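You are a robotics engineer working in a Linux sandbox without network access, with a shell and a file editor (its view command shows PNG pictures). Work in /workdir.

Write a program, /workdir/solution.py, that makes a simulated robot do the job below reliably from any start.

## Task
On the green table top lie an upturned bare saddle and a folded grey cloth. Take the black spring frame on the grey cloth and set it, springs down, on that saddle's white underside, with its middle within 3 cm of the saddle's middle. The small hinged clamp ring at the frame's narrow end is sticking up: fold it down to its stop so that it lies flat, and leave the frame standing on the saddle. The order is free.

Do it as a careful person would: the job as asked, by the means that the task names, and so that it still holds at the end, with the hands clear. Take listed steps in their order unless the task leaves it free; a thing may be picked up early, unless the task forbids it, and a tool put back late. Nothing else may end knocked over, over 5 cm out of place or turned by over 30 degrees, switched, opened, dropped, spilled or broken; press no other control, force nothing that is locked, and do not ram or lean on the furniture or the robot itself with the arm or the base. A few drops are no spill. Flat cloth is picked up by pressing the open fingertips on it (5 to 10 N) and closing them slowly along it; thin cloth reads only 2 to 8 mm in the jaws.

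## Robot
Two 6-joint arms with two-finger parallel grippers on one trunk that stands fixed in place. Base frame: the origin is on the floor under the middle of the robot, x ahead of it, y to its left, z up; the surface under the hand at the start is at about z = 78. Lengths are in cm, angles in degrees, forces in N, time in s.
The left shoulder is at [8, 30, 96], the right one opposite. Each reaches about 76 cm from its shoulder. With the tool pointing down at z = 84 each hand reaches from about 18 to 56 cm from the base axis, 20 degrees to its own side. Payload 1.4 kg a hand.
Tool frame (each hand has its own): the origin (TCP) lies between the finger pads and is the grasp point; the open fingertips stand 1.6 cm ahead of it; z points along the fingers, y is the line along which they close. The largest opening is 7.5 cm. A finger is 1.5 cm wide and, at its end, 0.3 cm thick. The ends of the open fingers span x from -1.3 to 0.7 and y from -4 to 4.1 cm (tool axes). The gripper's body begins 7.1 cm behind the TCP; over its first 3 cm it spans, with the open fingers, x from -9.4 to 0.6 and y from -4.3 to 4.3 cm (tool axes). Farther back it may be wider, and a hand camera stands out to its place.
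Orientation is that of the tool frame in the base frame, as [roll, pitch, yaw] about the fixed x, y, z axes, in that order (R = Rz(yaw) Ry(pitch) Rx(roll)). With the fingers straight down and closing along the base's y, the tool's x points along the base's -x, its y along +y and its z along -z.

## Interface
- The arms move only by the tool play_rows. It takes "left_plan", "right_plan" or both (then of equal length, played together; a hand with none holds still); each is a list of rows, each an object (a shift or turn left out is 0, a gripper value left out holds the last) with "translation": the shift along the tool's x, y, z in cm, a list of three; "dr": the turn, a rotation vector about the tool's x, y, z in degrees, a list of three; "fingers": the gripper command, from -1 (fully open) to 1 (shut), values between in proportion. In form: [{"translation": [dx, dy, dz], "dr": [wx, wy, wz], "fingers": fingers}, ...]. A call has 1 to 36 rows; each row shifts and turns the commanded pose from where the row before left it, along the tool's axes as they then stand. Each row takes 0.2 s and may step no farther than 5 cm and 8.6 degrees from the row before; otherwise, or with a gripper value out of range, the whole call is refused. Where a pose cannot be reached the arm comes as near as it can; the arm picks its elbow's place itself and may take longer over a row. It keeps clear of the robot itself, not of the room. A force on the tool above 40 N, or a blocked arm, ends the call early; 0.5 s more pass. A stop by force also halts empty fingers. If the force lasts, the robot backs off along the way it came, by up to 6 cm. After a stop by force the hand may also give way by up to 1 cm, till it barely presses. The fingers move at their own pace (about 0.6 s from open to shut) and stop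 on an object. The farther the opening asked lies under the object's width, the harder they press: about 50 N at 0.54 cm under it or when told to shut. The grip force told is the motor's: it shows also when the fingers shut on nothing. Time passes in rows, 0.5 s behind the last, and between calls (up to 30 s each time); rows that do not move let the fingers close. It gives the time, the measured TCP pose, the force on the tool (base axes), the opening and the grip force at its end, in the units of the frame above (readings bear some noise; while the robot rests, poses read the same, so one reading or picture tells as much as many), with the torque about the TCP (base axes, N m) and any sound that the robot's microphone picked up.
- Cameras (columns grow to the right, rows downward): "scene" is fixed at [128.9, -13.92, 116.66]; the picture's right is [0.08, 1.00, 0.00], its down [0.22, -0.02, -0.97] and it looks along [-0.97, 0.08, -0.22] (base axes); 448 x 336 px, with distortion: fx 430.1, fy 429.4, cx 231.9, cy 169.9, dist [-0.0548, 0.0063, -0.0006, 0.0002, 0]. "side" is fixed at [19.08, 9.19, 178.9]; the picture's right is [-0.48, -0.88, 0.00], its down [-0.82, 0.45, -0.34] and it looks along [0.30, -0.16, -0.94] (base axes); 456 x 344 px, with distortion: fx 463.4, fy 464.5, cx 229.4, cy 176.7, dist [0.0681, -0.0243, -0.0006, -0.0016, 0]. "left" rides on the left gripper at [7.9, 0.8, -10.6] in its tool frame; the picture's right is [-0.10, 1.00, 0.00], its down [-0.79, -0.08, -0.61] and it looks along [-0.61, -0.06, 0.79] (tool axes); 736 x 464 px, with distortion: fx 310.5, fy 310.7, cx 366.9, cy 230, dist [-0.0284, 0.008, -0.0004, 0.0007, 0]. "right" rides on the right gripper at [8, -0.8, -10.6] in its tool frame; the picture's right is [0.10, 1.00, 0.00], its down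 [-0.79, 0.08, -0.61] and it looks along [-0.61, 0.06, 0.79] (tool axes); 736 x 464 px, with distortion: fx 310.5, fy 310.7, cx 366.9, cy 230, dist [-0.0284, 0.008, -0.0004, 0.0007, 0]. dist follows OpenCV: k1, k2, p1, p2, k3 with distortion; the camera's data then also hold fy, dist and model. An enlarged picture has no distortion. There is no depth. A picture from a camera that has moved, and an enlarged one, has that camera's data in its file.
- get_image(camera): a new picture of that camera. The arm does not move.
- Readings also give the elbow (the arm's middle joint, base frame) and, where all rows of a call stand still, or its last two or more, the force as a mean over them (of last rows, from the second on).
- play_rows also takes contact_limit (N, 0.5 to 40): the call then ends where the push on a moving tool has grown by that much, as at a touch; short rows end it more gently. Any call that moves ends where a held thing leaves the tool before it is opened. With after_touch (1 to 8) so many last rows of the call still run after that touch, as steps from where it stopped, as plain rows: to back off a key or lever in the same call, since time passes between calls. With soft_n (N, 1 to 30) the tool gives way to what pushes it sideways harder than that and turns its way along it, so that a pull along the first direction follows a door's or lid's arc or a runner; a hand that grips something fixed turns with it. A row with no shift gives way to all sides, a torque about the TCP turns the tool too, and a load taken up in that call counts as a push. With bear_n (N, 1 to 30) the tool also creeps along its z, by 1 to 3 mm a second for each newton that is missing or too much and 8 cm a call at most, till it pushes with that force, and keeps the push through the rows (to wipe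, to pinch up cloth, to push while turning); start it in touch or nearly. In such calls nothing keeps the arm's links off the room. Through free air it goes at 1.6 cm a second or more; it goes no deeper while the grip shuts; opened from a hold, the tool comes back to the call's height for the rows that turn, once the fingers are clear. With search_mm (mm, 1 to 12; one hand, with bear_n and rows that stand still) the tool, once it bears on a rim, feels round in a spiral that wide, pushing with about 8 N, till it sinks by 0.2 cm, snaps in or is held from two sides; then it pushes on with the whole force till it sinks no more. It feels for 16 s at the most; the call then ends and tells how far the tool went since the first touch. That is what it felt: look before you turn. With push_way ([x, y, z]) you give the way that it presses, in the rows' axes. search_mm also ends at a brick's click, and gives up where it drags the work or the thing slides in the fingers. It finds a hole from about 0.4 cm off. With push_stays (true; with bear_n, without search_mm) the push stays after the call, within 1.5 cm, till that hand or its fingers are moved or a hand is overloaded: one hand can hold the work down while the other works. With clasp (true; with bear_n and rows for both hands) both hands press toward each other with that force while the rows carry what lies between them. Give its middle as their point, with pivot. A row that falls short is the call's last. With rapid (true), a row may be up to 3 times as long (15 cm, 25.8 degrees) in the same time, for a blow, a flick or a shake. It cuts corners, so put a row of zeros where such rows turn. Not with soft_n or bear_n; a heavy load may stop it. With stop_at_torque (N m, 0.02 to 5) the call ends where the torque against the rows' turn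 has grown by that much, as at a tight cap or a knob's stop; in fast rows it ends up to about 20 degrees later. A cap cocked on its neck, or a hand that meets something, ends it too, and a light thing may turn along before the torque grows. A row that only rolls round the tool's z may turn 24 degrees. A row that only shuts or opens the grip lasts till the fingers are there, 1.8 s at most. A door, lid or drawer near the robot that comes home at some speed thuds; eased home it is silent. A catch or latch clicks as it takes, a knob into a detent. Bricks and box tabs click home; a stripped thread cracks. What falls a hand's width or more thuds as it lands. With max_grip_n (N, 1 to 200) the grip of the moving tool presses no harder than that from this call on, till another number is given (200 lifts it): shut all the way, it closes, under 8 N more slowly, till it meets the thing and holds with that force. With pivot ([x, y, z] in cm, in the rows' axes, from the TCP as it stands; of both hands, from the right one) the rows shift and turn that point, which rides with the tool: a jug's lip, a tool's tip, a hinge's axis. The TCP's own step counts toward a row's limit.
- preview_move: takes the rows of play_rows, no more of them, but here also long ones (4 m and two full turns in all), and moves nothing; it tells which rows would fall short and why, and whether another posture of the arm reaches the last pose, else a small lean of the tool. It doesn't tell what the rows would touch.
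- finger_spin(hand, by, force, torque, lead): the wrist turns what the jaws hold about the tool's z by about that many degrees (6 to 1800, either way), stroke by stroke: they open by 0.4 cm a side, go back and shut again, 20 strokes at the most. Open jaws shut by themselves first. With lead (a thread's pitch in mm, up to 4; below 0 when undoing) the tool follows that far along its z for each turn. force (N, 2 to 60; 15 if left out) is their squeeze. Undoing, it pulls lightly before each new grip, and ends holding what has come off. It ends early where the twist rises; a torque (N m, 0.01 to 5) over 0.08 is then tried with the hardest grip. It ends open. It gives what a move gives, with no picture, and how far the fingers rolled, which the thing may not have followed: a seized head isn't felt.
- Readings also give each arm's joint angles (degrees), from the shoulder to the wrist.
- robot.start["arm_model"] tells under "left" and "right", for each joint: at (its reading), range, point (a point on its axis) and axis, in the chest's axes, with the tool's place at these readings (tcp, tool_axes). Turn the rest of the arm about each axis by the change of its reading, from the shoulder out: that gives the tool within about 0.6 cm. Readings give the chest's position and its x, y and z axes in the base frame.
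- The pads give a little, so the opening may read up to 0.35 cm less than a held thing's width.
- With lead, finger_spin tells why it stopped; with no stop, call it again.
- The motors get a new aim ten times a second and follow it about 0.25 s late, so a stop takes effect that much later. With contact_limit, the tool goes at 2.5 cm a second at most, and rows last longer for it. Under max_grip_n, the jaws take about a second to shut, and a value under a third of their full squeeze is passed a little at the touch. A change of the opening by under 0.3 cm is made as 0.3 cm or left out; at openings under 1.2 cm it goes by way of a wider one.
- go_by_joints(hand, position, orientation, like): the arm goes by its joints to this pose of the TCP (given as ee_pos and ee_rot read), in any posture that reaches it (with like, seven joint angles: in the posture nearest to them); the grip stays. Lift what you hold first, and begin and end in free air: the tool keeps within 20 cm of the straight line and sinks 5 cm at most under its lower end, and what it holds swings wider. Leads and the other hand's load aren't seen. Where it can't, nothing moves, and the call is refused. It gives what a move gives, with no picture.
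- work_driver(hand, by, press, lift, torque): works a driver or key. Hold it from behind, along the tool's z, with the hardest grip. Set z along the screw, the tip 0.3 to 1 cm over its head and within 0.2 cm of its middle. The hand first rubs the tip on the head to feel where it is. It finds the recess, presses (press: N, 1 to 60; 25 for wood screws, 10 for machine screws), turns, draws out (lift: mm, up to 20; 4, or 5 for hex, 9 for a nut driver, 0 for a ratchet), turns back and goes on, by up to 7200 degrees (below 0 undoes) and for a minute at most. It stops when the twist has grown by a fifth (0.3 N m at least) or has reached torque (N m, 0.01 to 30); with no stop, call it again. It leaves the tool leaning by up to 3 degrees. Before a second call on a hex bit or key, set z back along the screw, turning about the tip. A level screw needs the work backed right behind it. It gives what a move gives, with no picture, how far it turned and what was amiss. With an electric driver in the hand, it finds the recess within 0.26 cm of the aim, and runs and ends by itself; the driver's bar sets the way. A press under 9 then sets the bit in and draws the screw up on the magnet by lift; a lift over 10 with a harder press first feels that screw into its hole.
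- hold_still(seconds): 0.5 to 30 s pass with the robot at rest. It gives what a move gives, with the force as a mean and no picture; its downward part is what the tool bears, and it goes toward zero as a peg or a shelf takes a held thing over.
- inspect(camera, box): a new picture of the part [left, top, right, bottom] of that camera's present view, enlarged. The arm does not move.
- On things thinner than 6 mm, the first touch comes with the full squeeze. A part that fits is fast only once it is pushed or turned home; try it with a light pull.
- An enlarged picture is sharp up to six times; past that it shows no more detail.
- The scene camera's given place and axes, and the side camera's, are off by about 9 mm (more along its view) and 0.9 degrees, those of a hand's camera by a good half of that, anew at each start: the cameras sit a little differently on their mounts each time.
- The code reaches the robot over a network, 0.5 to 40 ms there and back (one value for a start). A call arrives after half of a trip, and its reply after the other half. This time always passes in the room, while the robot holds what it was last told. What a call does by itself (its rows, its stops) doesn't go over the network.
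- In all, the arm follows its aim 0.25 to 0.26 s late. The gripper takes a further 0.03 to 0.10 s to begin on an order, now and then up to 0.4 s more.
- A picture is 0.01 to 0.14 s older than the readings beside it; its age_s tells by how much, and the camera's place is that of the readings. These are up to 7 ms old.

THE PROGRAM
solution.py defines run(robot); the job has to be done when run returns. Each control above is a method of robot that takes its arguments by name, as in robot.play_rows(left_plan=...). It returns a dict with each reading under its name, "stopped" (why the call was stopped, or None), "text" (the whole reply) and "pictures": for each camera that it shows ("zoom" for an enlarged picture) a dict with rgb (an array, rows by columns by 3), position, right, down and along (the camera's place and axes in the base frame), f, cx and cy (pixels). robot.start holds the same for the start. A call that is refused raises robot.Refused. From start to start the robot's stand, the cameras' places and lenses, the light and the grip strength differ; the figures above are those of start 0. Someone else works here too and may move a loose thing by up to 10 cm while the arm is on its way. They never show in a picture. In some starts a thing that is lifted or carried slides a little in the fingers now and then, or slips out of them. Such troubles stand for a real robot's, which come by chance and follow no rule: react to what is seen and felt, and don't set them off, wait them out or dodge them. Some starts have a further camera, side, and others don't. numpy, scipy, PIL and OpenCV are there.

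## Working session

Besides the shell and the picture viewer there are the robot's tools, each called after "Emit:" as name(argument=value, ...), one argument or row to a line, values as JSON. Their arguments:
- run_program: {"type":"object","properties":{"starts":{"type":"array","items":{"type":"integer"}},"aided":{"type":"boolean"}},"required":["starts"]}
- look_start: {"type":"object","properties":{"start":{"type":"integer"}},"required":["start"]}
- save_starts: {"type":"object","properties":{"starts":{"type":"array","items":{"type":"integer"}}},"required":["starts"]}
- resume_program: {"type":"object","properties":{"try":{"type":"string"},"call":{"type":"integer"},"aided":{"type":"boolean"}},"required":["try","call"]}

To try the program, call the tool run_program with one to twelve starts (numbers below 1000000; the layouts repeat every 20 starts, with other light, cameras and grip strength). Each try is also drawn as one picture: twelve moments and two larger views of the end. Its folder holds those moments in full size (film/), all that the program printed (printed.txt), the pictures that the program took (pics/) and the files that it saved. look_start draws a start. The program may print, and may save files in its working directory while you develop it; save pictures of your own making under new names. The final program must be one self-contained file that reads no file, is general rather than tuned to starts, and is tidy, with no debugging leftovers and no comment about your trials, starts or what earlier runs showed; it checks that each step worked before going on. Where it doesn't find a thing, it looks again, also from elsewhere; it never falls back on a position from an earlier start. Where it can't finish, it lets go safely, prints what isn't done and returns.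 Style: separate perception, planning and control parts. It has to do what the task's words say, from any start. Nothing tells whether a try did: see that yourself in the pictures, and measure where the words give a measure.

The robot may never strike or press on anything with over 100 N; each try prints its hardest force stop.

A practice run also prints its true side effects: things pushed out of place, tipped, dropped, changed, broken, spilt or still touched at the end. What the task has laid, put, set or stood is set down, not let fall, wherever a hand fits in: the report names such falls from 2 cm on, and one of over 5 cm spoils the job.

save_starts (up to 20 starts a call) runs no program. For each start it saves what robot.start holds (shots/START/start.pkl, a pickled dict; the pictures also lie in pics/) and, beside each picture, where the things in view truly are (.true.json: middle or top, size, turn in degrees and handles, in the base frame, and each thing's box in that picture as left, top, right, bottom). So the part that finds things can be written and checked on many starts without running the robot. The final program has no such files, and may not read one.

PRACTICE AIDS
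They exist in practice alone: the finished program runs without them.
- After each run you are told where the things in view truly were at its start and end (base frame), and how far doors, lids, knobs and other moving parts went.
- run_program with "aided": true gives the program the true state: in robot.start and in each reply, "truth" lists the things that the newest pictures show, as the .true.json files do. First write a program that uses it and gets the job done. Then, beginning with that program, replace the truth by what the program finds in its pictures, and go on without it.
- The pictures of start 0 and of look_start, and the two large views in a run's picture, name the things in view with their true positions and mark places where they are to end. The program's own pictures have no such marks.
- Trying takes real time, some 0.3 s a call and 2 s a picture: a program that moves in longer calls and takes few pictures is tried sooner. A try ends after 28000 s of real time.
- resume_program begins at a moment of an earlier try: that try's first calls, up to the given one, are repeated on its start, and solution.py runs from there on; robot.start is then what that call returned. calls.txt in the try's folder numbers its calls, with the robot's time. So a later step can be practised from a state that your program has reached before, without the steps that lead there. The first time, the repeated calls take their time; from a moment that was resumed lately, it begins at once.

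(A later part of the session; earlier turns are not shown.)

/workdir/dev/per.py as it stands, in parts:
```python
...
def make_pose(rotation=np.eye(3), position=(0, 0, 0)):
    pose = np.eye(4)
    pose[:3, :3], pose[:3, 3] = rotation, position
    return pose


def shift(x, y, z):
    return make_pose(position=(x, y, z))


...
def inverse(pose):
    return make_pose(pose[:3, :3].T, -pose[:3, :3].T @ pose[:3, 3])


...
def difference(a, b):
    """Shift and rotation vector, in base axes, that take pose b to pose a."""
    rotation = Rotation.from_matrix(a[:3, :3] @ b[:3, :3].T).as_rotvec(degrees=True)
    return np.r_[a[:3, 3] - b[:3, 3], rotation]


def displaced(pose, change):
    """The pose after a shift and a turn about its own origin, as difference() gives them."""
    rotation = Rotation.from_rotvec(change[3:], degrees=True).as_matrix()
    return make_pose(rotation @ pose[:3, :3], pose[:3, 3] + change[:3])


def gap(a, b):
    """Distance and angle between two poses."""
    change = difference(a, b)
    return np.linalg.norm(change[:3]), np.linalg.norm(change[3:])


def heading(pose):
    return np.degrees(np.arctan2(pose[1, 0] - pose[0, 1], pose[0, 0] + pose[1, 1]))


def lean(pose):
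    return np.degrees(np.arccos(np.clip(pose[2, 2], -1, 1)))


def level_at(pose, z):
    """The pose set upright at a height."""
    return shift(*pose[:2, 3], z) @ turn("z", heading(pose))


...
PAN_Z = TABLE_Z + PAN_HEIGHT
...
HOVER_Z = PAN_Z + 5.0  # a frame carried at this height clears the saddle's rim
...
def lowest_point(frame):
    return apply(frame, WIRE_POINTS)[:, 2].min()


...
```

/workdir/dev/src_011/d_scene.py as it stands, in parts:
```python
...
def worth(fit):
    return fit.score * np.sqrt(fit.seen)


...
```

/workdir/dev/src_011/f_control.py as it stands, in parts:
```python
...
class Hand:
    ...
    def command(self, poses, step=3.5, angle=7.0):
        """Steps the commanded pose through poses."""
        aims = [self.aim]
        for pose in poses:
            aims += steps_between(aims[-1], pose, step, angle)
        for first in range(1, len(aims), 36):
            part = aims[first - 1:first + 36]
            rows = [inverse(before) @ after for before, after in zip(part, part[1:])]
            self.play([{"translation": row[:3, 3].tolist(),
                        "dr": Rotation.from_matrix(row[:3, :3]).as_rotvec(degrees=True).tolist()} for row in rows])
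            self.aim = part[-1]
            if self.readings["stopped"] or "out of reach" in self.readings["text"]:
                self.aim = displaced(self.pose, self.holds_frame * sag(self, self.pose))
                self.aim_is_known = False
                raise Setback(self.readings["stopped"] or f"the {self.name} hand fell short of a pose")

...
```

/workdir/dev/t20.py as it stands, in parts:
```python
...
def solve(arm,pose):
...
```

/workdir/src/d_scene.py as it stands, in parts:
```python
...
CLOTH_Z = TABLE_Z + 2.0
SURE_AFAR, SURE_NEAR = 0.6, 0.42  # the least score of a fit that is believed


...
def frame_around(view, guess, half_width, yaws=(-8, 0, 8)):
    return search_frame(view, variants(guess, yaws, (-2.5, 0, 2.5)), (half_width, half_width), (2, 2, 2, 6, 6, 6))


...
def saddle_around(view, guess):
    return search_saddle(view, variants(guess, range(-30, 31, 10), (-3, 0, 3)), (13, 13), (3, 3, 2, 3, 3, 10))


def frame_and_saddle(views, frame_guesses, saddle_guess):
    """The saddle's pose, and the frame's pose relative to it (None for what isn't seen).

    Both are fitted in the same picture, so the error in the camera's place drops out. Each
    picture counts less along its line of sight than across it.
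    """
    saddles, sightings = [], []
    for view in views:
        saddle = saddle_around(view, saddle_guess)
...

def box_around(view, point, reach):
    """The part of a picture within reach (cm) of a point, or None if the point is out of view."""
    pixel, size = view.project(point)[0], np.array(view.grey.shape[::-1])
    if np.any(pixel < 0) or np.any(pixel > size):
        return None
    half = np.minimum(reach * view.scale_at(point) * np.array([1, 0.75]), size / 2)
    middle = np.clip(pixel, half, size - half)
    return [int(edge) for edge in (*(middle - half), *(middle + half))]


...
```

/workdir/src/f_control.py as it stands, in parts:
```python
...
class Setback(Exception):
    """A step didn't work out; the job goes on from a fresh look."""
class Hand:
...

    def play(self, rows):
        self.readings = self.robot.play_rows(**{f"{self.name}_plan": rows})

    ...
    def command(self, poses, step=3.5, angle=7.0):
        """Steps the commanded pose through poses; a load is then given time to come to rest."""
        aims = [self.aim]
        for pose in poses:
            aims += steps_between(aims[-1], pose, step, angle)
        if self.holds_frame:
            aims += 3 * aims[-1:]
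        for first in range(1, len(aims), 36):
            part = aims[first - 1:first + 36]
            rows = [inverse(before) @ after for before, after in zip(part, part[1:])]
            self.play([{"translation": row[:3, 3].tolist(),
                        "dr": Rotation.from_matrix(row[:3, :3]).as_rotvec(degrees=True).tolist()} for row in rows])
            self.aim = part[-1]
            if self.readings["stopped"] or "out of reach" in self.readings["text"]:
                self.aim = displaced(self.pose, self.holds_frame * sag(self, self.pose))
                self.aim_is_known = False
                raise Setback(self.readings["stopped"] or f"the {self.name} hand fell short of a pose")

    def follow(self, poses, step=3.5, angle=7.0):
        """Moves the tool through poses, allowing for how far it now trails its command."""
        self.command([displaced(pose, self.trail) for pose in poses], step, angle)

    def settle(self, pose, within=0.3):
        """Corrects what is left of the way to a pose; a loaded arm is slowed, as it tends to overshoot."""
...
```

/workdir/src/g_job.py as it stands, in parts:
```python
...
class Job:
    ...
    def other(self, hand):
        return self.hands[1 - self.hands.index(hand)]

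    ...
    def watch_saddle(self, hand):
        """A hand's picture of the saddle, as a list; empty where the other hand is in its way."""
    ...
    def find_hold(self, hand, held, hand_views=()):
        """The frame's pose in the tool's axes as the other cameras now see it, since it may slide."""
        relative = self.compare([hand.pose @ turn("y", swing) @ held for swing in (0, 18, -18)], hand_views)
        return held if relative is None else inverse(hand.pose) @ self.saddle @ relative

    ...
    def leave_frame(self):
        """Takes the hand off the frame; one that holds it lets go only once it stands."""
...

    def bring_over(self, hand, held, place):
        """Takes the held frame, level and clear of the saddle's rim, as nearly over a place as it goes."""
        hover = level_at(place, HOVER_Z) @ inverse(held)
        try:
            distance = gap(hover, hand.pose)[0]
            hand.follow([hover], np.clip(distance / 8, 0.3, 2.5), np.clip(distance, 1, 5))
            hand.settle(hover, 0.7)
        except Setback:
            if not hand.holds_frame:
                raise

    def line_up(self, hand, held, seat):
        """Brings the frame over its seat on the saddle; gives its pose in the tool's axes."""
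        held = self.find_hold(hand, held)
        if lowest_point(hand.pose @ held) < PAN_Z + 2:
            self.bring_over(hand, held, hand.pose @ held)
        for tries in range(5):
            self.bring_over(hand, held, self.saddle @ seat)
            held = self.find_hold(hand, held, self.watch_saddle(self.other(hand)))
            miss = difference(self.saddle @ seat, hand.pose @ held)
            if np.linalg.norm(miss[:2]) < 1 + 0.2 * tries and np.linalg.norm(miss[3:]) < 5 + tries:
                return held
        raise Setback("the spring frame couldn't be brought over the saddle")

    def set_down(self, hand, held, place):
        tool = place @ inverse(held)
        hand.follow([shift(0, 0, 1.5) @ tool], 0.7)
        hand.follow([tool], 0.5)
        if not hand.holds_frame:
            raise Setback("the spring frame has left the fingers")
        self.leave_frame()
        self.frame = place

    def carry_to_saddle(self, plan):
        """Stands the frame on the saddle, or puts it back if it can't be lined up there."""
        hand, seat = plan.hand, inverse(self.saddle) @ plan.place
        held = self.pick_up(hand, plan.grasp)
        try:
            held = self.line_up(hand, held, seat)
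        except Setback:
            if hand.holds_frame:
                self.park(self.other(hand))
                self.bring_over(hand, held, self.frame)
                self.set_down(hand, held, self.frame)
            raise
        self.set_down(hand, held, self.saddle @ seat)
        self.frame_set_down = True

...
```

```bash
cd /workdir && cat > dev/t22.py <<'E'
import sys,pickle,glob; sys.path.insert(0,'dev')
from per import *
np.set_printoptions(precision=2,suppress=True,linewidth=200)
R=pickle.load(open('dev/fus.pkl','rb'))
def kind(r):
    d=r['F'][:3,3]-r['S'][:3,3]
    return 'lift' if np.hypot(*d[:2])>12 else 'seat' if d[2]<0.5 else 'hover'
for kd in ('lift','hover','seat'):
  for k in ('scene','side','hand'):
    E=[];n=0;W=[]
    for r in R:
        if kind(r)!=kd or k not in r['v']: continue
        n+=1
        S,ws,F,wf,c=r['v'][k]
        if min(ws,wf)<0.42: continue
        e=(F[:3,3]-S[:3,3])-(r['F'][:3,3]-r['S'][:3,3])
        u=F[:3,3]-c; u/=np.linalg.norm(u)
        E.append(np.r_[e,e@u,np.linalg.norm(e-(e@u)*u),heading(S)-heading(r['S']),heading(F)-heading(r['F']),lean(S)]); W.append((ws,wf))
    if E: print(kd,k,len(E),'of',n,'mean',np.mean(E,0),'sd',np.std(E,0),'w',np.mean(W,0))
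def fuse(r,cams,along,gate,base,thr=0.42):
    s=[(r['v'][k]) for k in cams if k in r['v'] and r['v'][k][1]>=.42 and r['v'][k][3]>=thr]
    if not s: return None
    Sb=level_at(max(s,key=lambda x:x[1])[0],PAN_Z)
    sg=[]
    for S,ws,F,wf,c in s:
        rel=inverse(S)@F; sight=(inverse(S)@np.r_[c,1])[:3]
        if base: rel[:3,3]=Sb[:3,:3].T@(F[:3,3]-S[:3,3]); sight=Sb[:3,:3].T@(c-F[:3,3])
        sg.append((ws*wf,rel,sight))
    best=max(sg,key=lambda x:x[0])[1]; T=np.zeros((6,6)); p=np.zeros(6)
    for w,pose,sight in sg:
        if np.all(np.less(gap(pose,best),gate)):
            f=np.eye(6); f[:3,:3]-=along*np.outer(sight,sight)/(sight@sight)
            T+=w**WP*f; p+=w**WP*f@difference(pose,best)
    rel=displaced(best,np.linalg.solve(T,p))
    e=Sb[:3,:3]@rel[:3,3]-(r['F'][:3,3]-r['S'][:3,3])
    return np.r_[e,heading(rel)-heading(inverse(r['S'])@r['F'])]
for cams in (('scene','side','hand'),('scene','hand'),('hand',),('side','hand')):
  for WP,along,gate,base,thr in ((2,.93,(3,10),0,.42),(2,.93,(8,14),0,.42),(2,.97,(8,14),1,.42),(1,.97,(8,14),1,.42),(1,.97,(8,14),0,.42),(0,.97,(8,14),1,.42),(1,.99,(8,14),1,.42),(1,.97,(8,14),1,.3)):
    o=''
    for kd in ('lift','hover','seat'):
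        E=[fuse(r,cams,along,gate,base,thr) for r in R if kind(r)==kd]; n=len(E); E=np.array([e for e in E if e is not None])
        if len(E): xy=np.hypot(*E[:,:2].T); o+=f' | {kd} {len(E)}/{n} xy {np.sqrt(np.mean(xy**2)):.2f} max {xy.max():.2f} z {E[:,2].mean():.1f}±{E[:,2].std():.1f} hd {E[:,3].mean():.1f}±{E[:,3].std():.1f}'
    print(''.join(c[1] for c in cams),WP,along,gate,base,thr,o)
E
python3 dev/t22.py
```

```text
lift scene 20 of 20 mean [-1.92  0.77 -0.9   2.29  0.54  2.82  0.42  0.86] sd [0.68 0.59 0.32 0.67 0.19 1.05 0.56 0.42] w [0.9  0.68]
lift side 20 of 20 mean [ 0.15 -0.02 -1.45  1.48  0.37  1.46 -0.16  0.89] sd [0.39 0.27 0.55 0.55 0.1  0.5  0.28 0.39] w [0.85 0.6 ]
hover scene 47 of 55 mean [-1.57  0.4  -0.85  1.9   0.2   2.62  0.23  0.89] sd [1.05 0.56 0.59 1.21 0.12 1.12 0.93 0.37] w [0.82 0.56]
hover side 43 of 55 mean [ 0.07 -0.1  -0.96  1.04  0.22  1.65 -0.05  0.65] sd [0.36 0.33 0.61 0.65 0.12 1.13 0.43 0.37] w [0.61 0.52]
hover hand 50 of 50 mean [ 0.52  0.55 -0.39  0.85  0.5   3.68  0.66  2.2 ] sd [0.57 0.44 0.53 0.56 0.49 4.46 2.02 1.11] w [0.76 0.58]
seat scene 22 of 22 mean [-1.36  0.27 -0.71  1.62  0.09  2.76  0.31  0.77] sd [0.72 0.54 0.36 0.84 0.08 1.23 0.66 0.42] w [0.75 0.68]
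seat side 19 of 22 mean [ 0.09 -0.15 -0.8   0.85  0.12  1.79 -0.1   0.67] sd [0.2  0.27 0.54 0.57 0.03 0.86 0.41 0.44] w [0.71 0.72]
seat hand 21 of 21 mean [ 0.7   0.53 -0.54  1.01  0.23  3.97  0.54  2.26] sd [0.46 0.24 0.32 0.54 0.25 4.88 2.05 1.35] w [0.69 0.74]
cia 2 0.93 (3, 10) 0 0.42  | lift 20/20 xy 1.43 max 3.63 z -0.6±0.5 hd -2.1±0.8 | hover 55/55 xy 1.16 max 3.86 z -0.3±0.6 hd -2.5±1.2 | seat 22/22 xy 0.65 max 2.88 z -0.1±0.3 hd -2.3±1.1
cia 2 0.93 (8, 14) 0 0.42  | lift 20/20 xy 1.00 max 1.99 z -0.5±0.4 hd -2.1±0.7 | hover 55/55 xy 0.50 max 1.49 z -0.0±0.3 hd -2.5±1.2 | seat 22/22 xy 0.20 max 0.49 z -0.0±0.1 hd -2.6±1.1
cia 2 0.97 (8, 14) 1 0.42  | lift 20/20 xy 0.44 max 0.83 z -0.1±0.3 hd -2.1±0.7 | hover 55/55 xy 0.54 max 1.46 z -0.0±0.3 hd -2.5±1.2 | seat 22/22 xy 0.18 max 0.42 z 0.0±0.1 hd -2.6±1.1
cia 1 0.97 (8, 14) 1 0.42  | lift 20/20 xy 0.44 max 0.77 z -0.1±0.3 hd -2.1±0.7 | hover 55/55 xy 0.53 max 1.46 z -0.0±0.3 hd -2.4±1.2 | seat 22/22 xy 0.18 max 0.43 z 0.0±0.1 hd -2.6±1.2
cia 1 0.97 (8, 14) 0 0.42  | lift 20/20 xy 0.93 max 1.97 z -0.4±0.4 hd -2.1±0.7 | hover 55/55 xy 0.51 max 1.49 z 0.1±0.3 hd -2.4±1.2 | seat 22/22 xy 0.20 max 0.44 z 0.0±0.1 hd -2.6±1.2
cia 0 0.97 (8, 14) 1 0.42  | lift 20/20 xy 0.43 max 0.71 z -0.1±0.3 hd -2.0±0.6 | hover 55/55 xy 0.52 max 1.46 z -0.0±0.3 hd -2.3±1.2 | seat 22/22 xy 0.18 max 0.43 z 0.0±0.1 hd -2.6±1.2
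cia 1 0.99 (8, 14) 1 0.42  | lift 20/20 xy 0.45 max 0.80 z -0.0±0.3 hd -2.1±0.7 | hover 55/55 xy 0.54 max 1.46 z 0.0±0.3 hd -2.4±1.2 | seat 22/22 xy 0.19 max 0.44 z 0.1±0.1 hd -2.6±1.2
cia 1 0.97 (8, 14) 1 0.3  | lift 20/20 xy 0.44 max 0.77 z -0.1±0.3 hd -2.1±0.7 | hover 55/55 xy 0.41 max 1.14 z -0.1±0.2 hd -2.5±1.3 | seat 22/22 xy 0.18 max 0.43 z 0.0±0.1 hd -2.6±1.2
ca 2 0.93 (3, 10) 0 0.42  | lift 20/20 xy 2.26 max 3.63 z -1.1±0.4 hd -2.4±1.0 | hover 54/55 xy 1.29 max 3.86 z -0.4±0.6 hd -2.7±1.4 | seat 22/22 xy 0.96 max 2.88 z -0.2±0.4 hd -2.5±1.6
ca 2 0.93 (8, 14) 0 0.42  | lift 20/20 xy 2.26 max 3.63 z -1.1±0.4 hd -2.4±1.0 | hover 54/55 xy 0.71 max 2.22 z -0.1±0.3 hd -2.7±1.5 | seat 22/22 xy 0.35 max 0.98 z 0.0±0.1 hd -3.0±1.7
ca 2 0.97 (8, 14) 1 0.42  | lift 20/20 xy 2.26 max 3.64 z -0.9±0.3 hd -2.4±1.0 | hover 54/55 xy 0.76 max 2.24 z -0.1±0.3 hd -2.7±1.5 | seat 22/22 xy 0.34 max 0.98 z 0.0±0.1 hd -3.0±1.7
ca 1 0.97 (8, 14) 1 0.42  | lift 20/20 xy 2.26 max 3.64 z -0.9±0.3 hd -2.4±1.0 | hover 54/55 xy 0.76 max 2.24 z -0.1±0.3 hd -2.7±1.6 | seat 22/22 xy 0.35 max 0.98 z 0.0±0.1 hd -3.0±1.7
ca 1 0.97 (8, 14) 0 0.42  | lift 20/20 xy 2.26 max 3.63 z -1.1±0.4 hd -2.4±1.0 | hover 54/55 xy 0.73 max 2.22 z -0.0±0.4 hd -2.7±1.6 | seat 22/22 xy 0.37 max 0.98 z 0.1±0.1 hd -3.0±1.7
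ca 0 0.97 (8, 14) 1 0.42  | lift 20/20 xy 2.26 max 3.64 z -0.9±0.3 hd -2.4±1.0 | hover 54/55 xy 0.77 max 2.24 z -0.1±0.4 hd -2.7±1.7 | seat 22/22 xy 0.35 max 0.98 z 0.0±0.1 hd -3.0±1.8
ca 1 0.99 (8, 14) 1 0.42  | lift 20/20 xy 2.26 max 3.64 z -0.9±0.3 hd -2.4±1.0 | hover 54/55 xy 0.78 max 2.24 z -0.1±0.4 hd -2.7±1.6 | seat 22/22 xy 0.36 max 0.98 z 0.1±0.1 hd -3.0±1.7
ca 1 0.97 (8, 14) 1 0.3  | lift 20/20 xy 2.26 max 3.64 z -0.9±0.3 hd -2.4±1.0 | hover 55/55 xy 1.18 max 6.76 z -0.1±0.5 hd -2.9±1.6 | seat 22/22 xy 0.35 max 0.98 z 0.0±0.1 hd -3.0±1.7
a 2 0.93 (3, 10) 0 0.42  | hover 50/55 xy 0.99 max 1.85 z -0.4±0.5 hd -3.0±3.2 | seat 21/22 xy 1.02 max 2.04 z -0.5±0.3 hd -3.4±3.2
a 2 0.93 (8, 14) 0 0.42  | hover 50/55 xy 0.99 max 1.85 z -0.4±0.5 hd -3.0±3.2 | seat 21/22 xy 1.02 max 2.04 z -0.5±0.3 hd -3.4±3.2
a 2 0.97 (8, 14) 1 0.42  | hover 50/55 xy 1.05 max 2.04 z -0.4±0.5 hd -3.0±3.2 | seat 21/22 xy 1.02 max 2.04 z -0.5±0.3 hd -3.4±3.2
a 1 0.97 (8, 14) 1 0.42  | hover 50/55 xy 1.05 max 2.04 z -0.4±0.5 hd -3.0±3.2 | seat 21/22 xy 1.02 max 2.04 z -0.5±0.3 hd -3.4±3.2
a 1 0.97 (8, 14) 0 0.42  | hover 50/55 xy 0.99 max 1.85 z -0.4±0.5 hd -3.0±3.2 | seat 21/22 xy 1.02 max 2.04 z -0.5±0.3 hd -3.4±3.2
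a 0 0.97 (8, 14) 1 0.42  | hover 50/55 xy 1.05 max 2.04 z -0.4±0.5 hd -3.0±3.2 | seat 21/22 xy 1.02 max 2.04 z -0.5±0.3 hd -3.4±3.2
a 1 0.99 (8, 14) 1 0.42  | hover 50/55 xy 1.05 max 2.04 z -0.4±0.5 hd -3.0±3.2 | seat 21/22 xy 1.02 max 2.04 z -0.5±0.3 hd -3.4±3.2
a 1 0.97 (8, 14) 1 0.3  | hover 50/55 xy 1.05 max 2.04 z -0.4±0.5 hd -3.0±3.2 | seat 21/22 xy 1.02 max 2.04 z -0.5±0.3 hd -3.4±3.2
ia 2 0.93 (3, 10) 0 0.42  | lift 20/20 xy 0.50 max 0.91 z -1.3±0.8 hd -1.6±0.5 | hover 53/55 xy 0.77 max 1.85 z -0.2±0.5 hd -2.6±2.8 | seat 22/22 xy 0.29 max 0.53 z -0.1±0.3 hd -2.4±1.3
ia 2 0.93 (8, 14) 0 0.42  | lift 20/20 xy 0.50 max 0.91 z -1.3±0.8 hd -1.6±0.5 | hover 53/55 xy 0.72 max 1.85 z -0.2±0.5 hd -2.4±2.3 | seat 22/22 xy 0.29 max 0.53 z -0.1±0.2 hd -2.6±1.4
ia 2 0.97 (8, 14) 1 0.42  | lift 20/20 xy 0.50 max 0.94 z -1.5±0.5 hd -1.6±0.5 | hover 53/55 xy 0.75 max 2.04 z -0.1±0.5 hd -2.4±2.3 | seat 22/22 xy 0.26 max 0.46 z -0.0±0.2 hd -2.6±1.4
ia 1 0.97 (8, 14) 1 0.42  | lift 20/20 xy 0.50 max 0.94 z -1.5±0.5 hd -1.6±0.5 | hover 53/55 xy 0.74 max 2.04 z -0.1±0.5 hd -2.3±2.2 | seat 22/22 xy 0.26 max 0.46 z -0.0±0.2 hd -2.7±1.5
ia 1 0.97 (8, 14) 0 0.42  | lift 20/20 xy 0.50 max 0.91 z -1.3±0.8 hd -1.6±0.5 | hover 53/55 xy 0.70 max 1.85 z -0.1±0.5 hd -2.3±2.2 | seat 22/22 xy 0.27 max 0.48 z -0.0±0.2 hd -2.7±1.5
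ia 0 0.97 (8, 14) 1 0.42  | lift 20/20 xy 0.50 max 0.94 z -1.5±0.5 hd -1.6±0.5 | hover 53/55 xy 0.74 max 2.04 z -0.1±0.5 hd -2.1±2.1 | seat 22/22 xy 0.27 max 0.46 z -0.0±0.2 hd -2.7±1.5
ia 1 0.99 (8, 14) 1 0.42  | lift 20/20 xy 0.50 max 0.94 z -1.5±0.5 hd -1.6±0.5 | hover 53/55 xy 0.74 max 2.04 z -0.1±0.5 hd -2.3±2.2 | seat 22/22 xy 0.25 max 0.43 z 0.0±0.2 hd -2.7±1.5
ia 1 0.97 (8, 14) 1 0.3  | lift 20/20 xy 0.50 max 0.94 z -1.5±0.5 hd -1.6±0.5 | hover 55/55 xy 0.48 max 1.13 z -0.1±0.5 hd -2.3±2.1 | seat 22/22 xy 0.26 max 0.46 z -0.0±0.2 hd -2.7±1.5
```

```bash
cd /workdir && python3 - <<'E'
import pickle,numpy as np
L=pickle.load(open('runs/014_start19/log.pkl','rb'))
for i in (43,47,48): print(i,[np.round(r['translation'],2).tolist() for r in L[i][1]['left_plan']], L[i][2]['left_joint angles'], L[i][2]['left_wrist_force'])
print(L[48][2]['t'],L[47][2]['t'])
E
cat > solution.py <<'E'
def run(robot):
    def show(n,r): print(n,r['t'], r['left_ee_pos'], r['left_joint angles'],r['left_wrist_force'], r['stopped'])
    show('start',robot.start)
    show('hold',robot.hold_still(seconds=1))
    show('still',robot.play_rows(left_plan=[{}]*5))
    up=[-0.89,0,-0.45]
    for k in range(5):
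        r=robot.play_rows(left_plan=[{'translation':[0.15*u for u in up]}]*3); show('up',r)
        if r['stopped']: break
E
```

```text
43 [[0.14, -0.2, -0.16], [0.14, -0.2, -0.16], [0.14, -0.2, -0.16], [0.14, -0.2, -0.16], [0.14, -0.2, -0.16], [0.14, -0.2, -0.16], [0.0, 0.0, 0.0], [0.0, 0.0, 0.0], [0.0, 0.0, 0.0]] [44.5, 47.1, 0.0, 59.6, 7.5, 86.0, 2.4] [6.1, -7.0, -3.4]
47 [[0.52, 0.06, 0.06], [0.52, 0.05, 0.06], [0.52, 0.05, 0.05], [0.0, 0.0, 0.0], [0.0, 0.0, 0.0], [0.0, 0.0, 0.0]] [44.6, 45.7, 0.0, 67.4, -0.2, 86.8, 1.6] [6.2, -5.9, -3.5]
48 [[0.39, 0.01, 0.16], [0.39, 0.01, 0.16], [0.39, 0.01, 0.16], [0.0, 0.0, 0.0], [0.0, 0.0, 0.0], [0.0, 0.0, 0.0]] [44.7, 46.1, 0.0, 68.9, -0.2, 86.9, 1.7] [-1.9, 2.6, -1.5]
65.7 63.4
```

Emit:
resume_program(
  try="014_start19",
  call=47,
)

```text
start 19: the program ran to its end; ended at 68 s after 3 calls; force stops 0; side effects: saddle frame is still touched; picture: runs/015_start19/film.png
truly, at the start (base frame, cm): spring frame middle [56.9, 13.0, 84.3], turned -90.0 degrees; bicycle saddle middle [55.9, -17.6, 82.4], turned -111.0 degrees; seat post clamp middle [58.6, 13.0, 89.3], turned to 80.0 degrees (shut 0.0, open 100.0); flange nut middle [51.0, -31.6, 78.3], turned -50.0 degrees; flange nut middle [55.1, -36.6, 78.3], turned -21.0 degrees; flange nut middle [57.0, -33.7, 78.3], turned -67.0 degrees; flange nut middle [57.2, -35.0, 78.3], turned -44.0 degrees; flange nut middle [58.9, -32.0, 78.3], turned -90.0 degrees; folded cleaning cloth middle [57.0, 13.0, 79.0], turned -90.0 degrees; torn bag of nuts middle [72.2, -38.7, 79.4]
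truly, at the end (base frame, cm): spring frame middle [54.7, -17.0, 90.1], turned -137.0 degrees; bicycle saddle middle [55.9, -17.6, 82.4], turned -111.0 degrees; seat post clamp middle [56.9, -19.4, 93.2], turned to -0.0 degrees (shut 0.0, open 100.0); flange nut middle [51.0, -31.6, 78.3], turned -50.0 degrees; flange nut middle [57.0, -33.7, 78.3], turned -67.0 degrees; flange nut middle [57.2, -35.0, 78.3], turned -44.0 degrees; flange nut middle [55.1, -36.6, 78.3], turned -21.0 degrees; folded cleaning cloth middle [57.0, 13.0, 79.0], turned -90.0 degrees; torn bag of nuts middle [72.2, -38.7, 79.4]
truly, parts that move: seat post clamp turns from 0 (shut) to 100 (open) degrees: 80 at the start, -0 to 80 on the way, -0 at the end
start 63.4 [52.37, -17.23, 97.0] [44.6, 45.7, 0.0, 67.4, -0.2, 86.8, 1.6] [6.9, -5.8, -3.0] None
hold 64.9 [52.36, -17.24, 97.0] [44.7, 45.7, 0.0, 67.4, -0.2, 86.8, 1.6] [7.3, -6.3, -3.4] None
still 66.5 [52.35, -17.24, 97.01] [44.7, 45.6, 0.0, 67.4, -0.2, 86.8, 1.6] [6.5, -5.0, -3.3] None
up 68.1 [51.76, -16.66, 95.41] [44.6, 45.9, 0.0, 67.9, 2.5, 86.8, 1.8] [-0.6, 1.8, -0.7] stopped in row 3 (left hand): the arm was blocked; the commanded pose is now the measured one
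```

```bash
cd /workdir && python3 - <<'E'
def sub(f,a,b,n=1):
    s=open(f).read(); assert s.count(a)==n,(f,a,s.count(a)); open(f,'w').write(s.replace(a,b))
f='src/f_control.py'
sub(f,'''        """Steps the commanded pose through poses; a load is then given time to come to rest."""''','''        """Steps the commanded pose through poses."""''')
sub(f,'''        if self.holds_frame:
            aims += 3 * aims[-1:]
''','')
f='src/d_scene.py'
s=open(f).read()
a=s.index('def frame_and_saddle('); b=s.index('def box_around')
s=s[:a]+'''def relative_pose(sightings, saddle):
    """The frame's pose in the saddle's axes, from pictures that show both.

    The error in a camera's place drops out between two fits in the same picture. A picture
    counts little along its line of sight, so the lines of several are crossed.
    """
    to_saddle, estimates = saddle[:3, :3].T, []
    for camera, seen_frame, seen_saddle in sightings:
        sight = seen_frame.pose[:3, 3] - camera
        offset = camera + DISTANCE_SCALE * sight - seen_saddle.pose[:3, 3]
        pose = make_pose(seen_saddle.pose[:3, :3].T @ seen_frame.pose[:3, :3], to_saddle @ offset)
        estimates.append((worth(seen_frame) * worth(seen_saddle), pose, to_saddle @ sight))
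    best = max(estimates, key=lambda estimate: estimate[0])[1]
    total, pull = np.zeros((6, 6)), np.zeros(6)
    for weight, pose, sight in estimates:
        if np.all(np.less(gap(pose, best), (6, 14))):
            firmness = np.eye(6)
            firmness[:3, :3] -= 0.97 * np.outer(sight, sight) / (sight @ sight)
            total += weight * firmness
            pull += weight * firmness @ difference(pose, best)
    return displaced(best, np.linalg.solve(total, pull))


def frame_and_saddle(views, frame_guesses, saddle_guess):
    """The saddle's pose, and the frame's pose relative to it (None for what isn't seen)."""
    saddles, sightings = [], []
    for view in views:
        saddle = saddle_around(view, saddle_guess)
        if worth(saddle) >= SURE_NEAR:
            saddles.append(saddle)
            fits = (frame_around(view, guess, 7) for guess in frame_guesses)
            frame = next((fit for fit in fits if worth(fit) >= SURE_NEAR), None)
            if frame is not None:
                sightings.append((view.pose[:3, 3], frame, saddle))
    if not saddles:
        return None, None
    saddle = level_at(max(saddles, key=worth).pose, PAN_Z)
    return saddle, relative_pose(sightings, saddle) if sightings else None


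'''+s[b:]
s=s.replace('''SURE_AFAR, SURE_NEAR = 0.6, 0.42  # the least score of a fit that is believed
''','''SURE_AFAR, SURE_NEAR = 0.6, 0.42  # the least worth of a fit that is believed
DISTANCE_SCALE = 0.982  # a fit puts the frame a little farther from the camera than it is
''')
open(f,'w').write(s)
f='src/g_job.py'
s=open(f).read()
a=s.index('    def bring_over('); b=s.index('    def carry_to_saddle')
s=s[:a]+'''    def bring_over(self, hand, held, place):
        """Takes the held frame, level and clear of the saddle's rim, as nearly over a place as it goes."""
        if lowest_point(hand.pose @ held) < PAN_Z + 2:
            with suppress(Setback):
                hand.follow([level_at(hand.pose @ held, HOVER_Z) @ inverse(held)], 0.8, 2)
            hand.check_hold()
        hover = level_at(place, HOVER_Z) @ inverse(held)
        distance = gap(hover, hand.pose)[0]
        with suppress(Setback):
            hand.follow([hover], np.clip(distance / 8, 0.3, 2.5), np.clip(distance, 1, 5))
            hand.settle(hover, 0.7)
        hand.check_hold()

    def line_up(self, hand, held, seat):
        """Brings the frame over its seat on the saddle; gives its pose in the tool's axes."""
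        held = self.find_hold(hand, held)
        for tries in range(5):
            self.bring_over(hand, held, self.saddle @ seat)
            held = self.find_hold(hand, held, self.watch_saddle(self.other(hand)))
            miss = difference(self.saddle @ seat, hand.pose @ held)
            if np.linalg.norm(miss[:2]) < 1.2 + 0.2 * tries and np.linalg.norm(miss[3:]) < 6 + tries:
                return held
        raise Setback("the spring frame couldn't be brought over the saddle")

    def set_down(self, hand, held, place):
        """Lowers the frame onto a place and lets go; an arm that stops on the way sinks the rest by itself."""
        tool = place @ inverse(held)
        with suppress(Setback):
            hand.follow([shift(0, 0, 1.5) @ tool], 0.7, 2)
            hand.follow([tool], 0.5, 2)
        hand.check_hold()
        self.leave_frame()
        self.frame = place

'''+s[b:]
open(f,'w').write(s)
sub('src/f_control.py','''    def play(self, rows):''','''    def check_hold(self):
        if not self.holds_frame:
            raise Setback("the spring frame has left the fingers")

    def play(self, rows):''')
E
sh dev/build.sh
```

```text
(no output)
```

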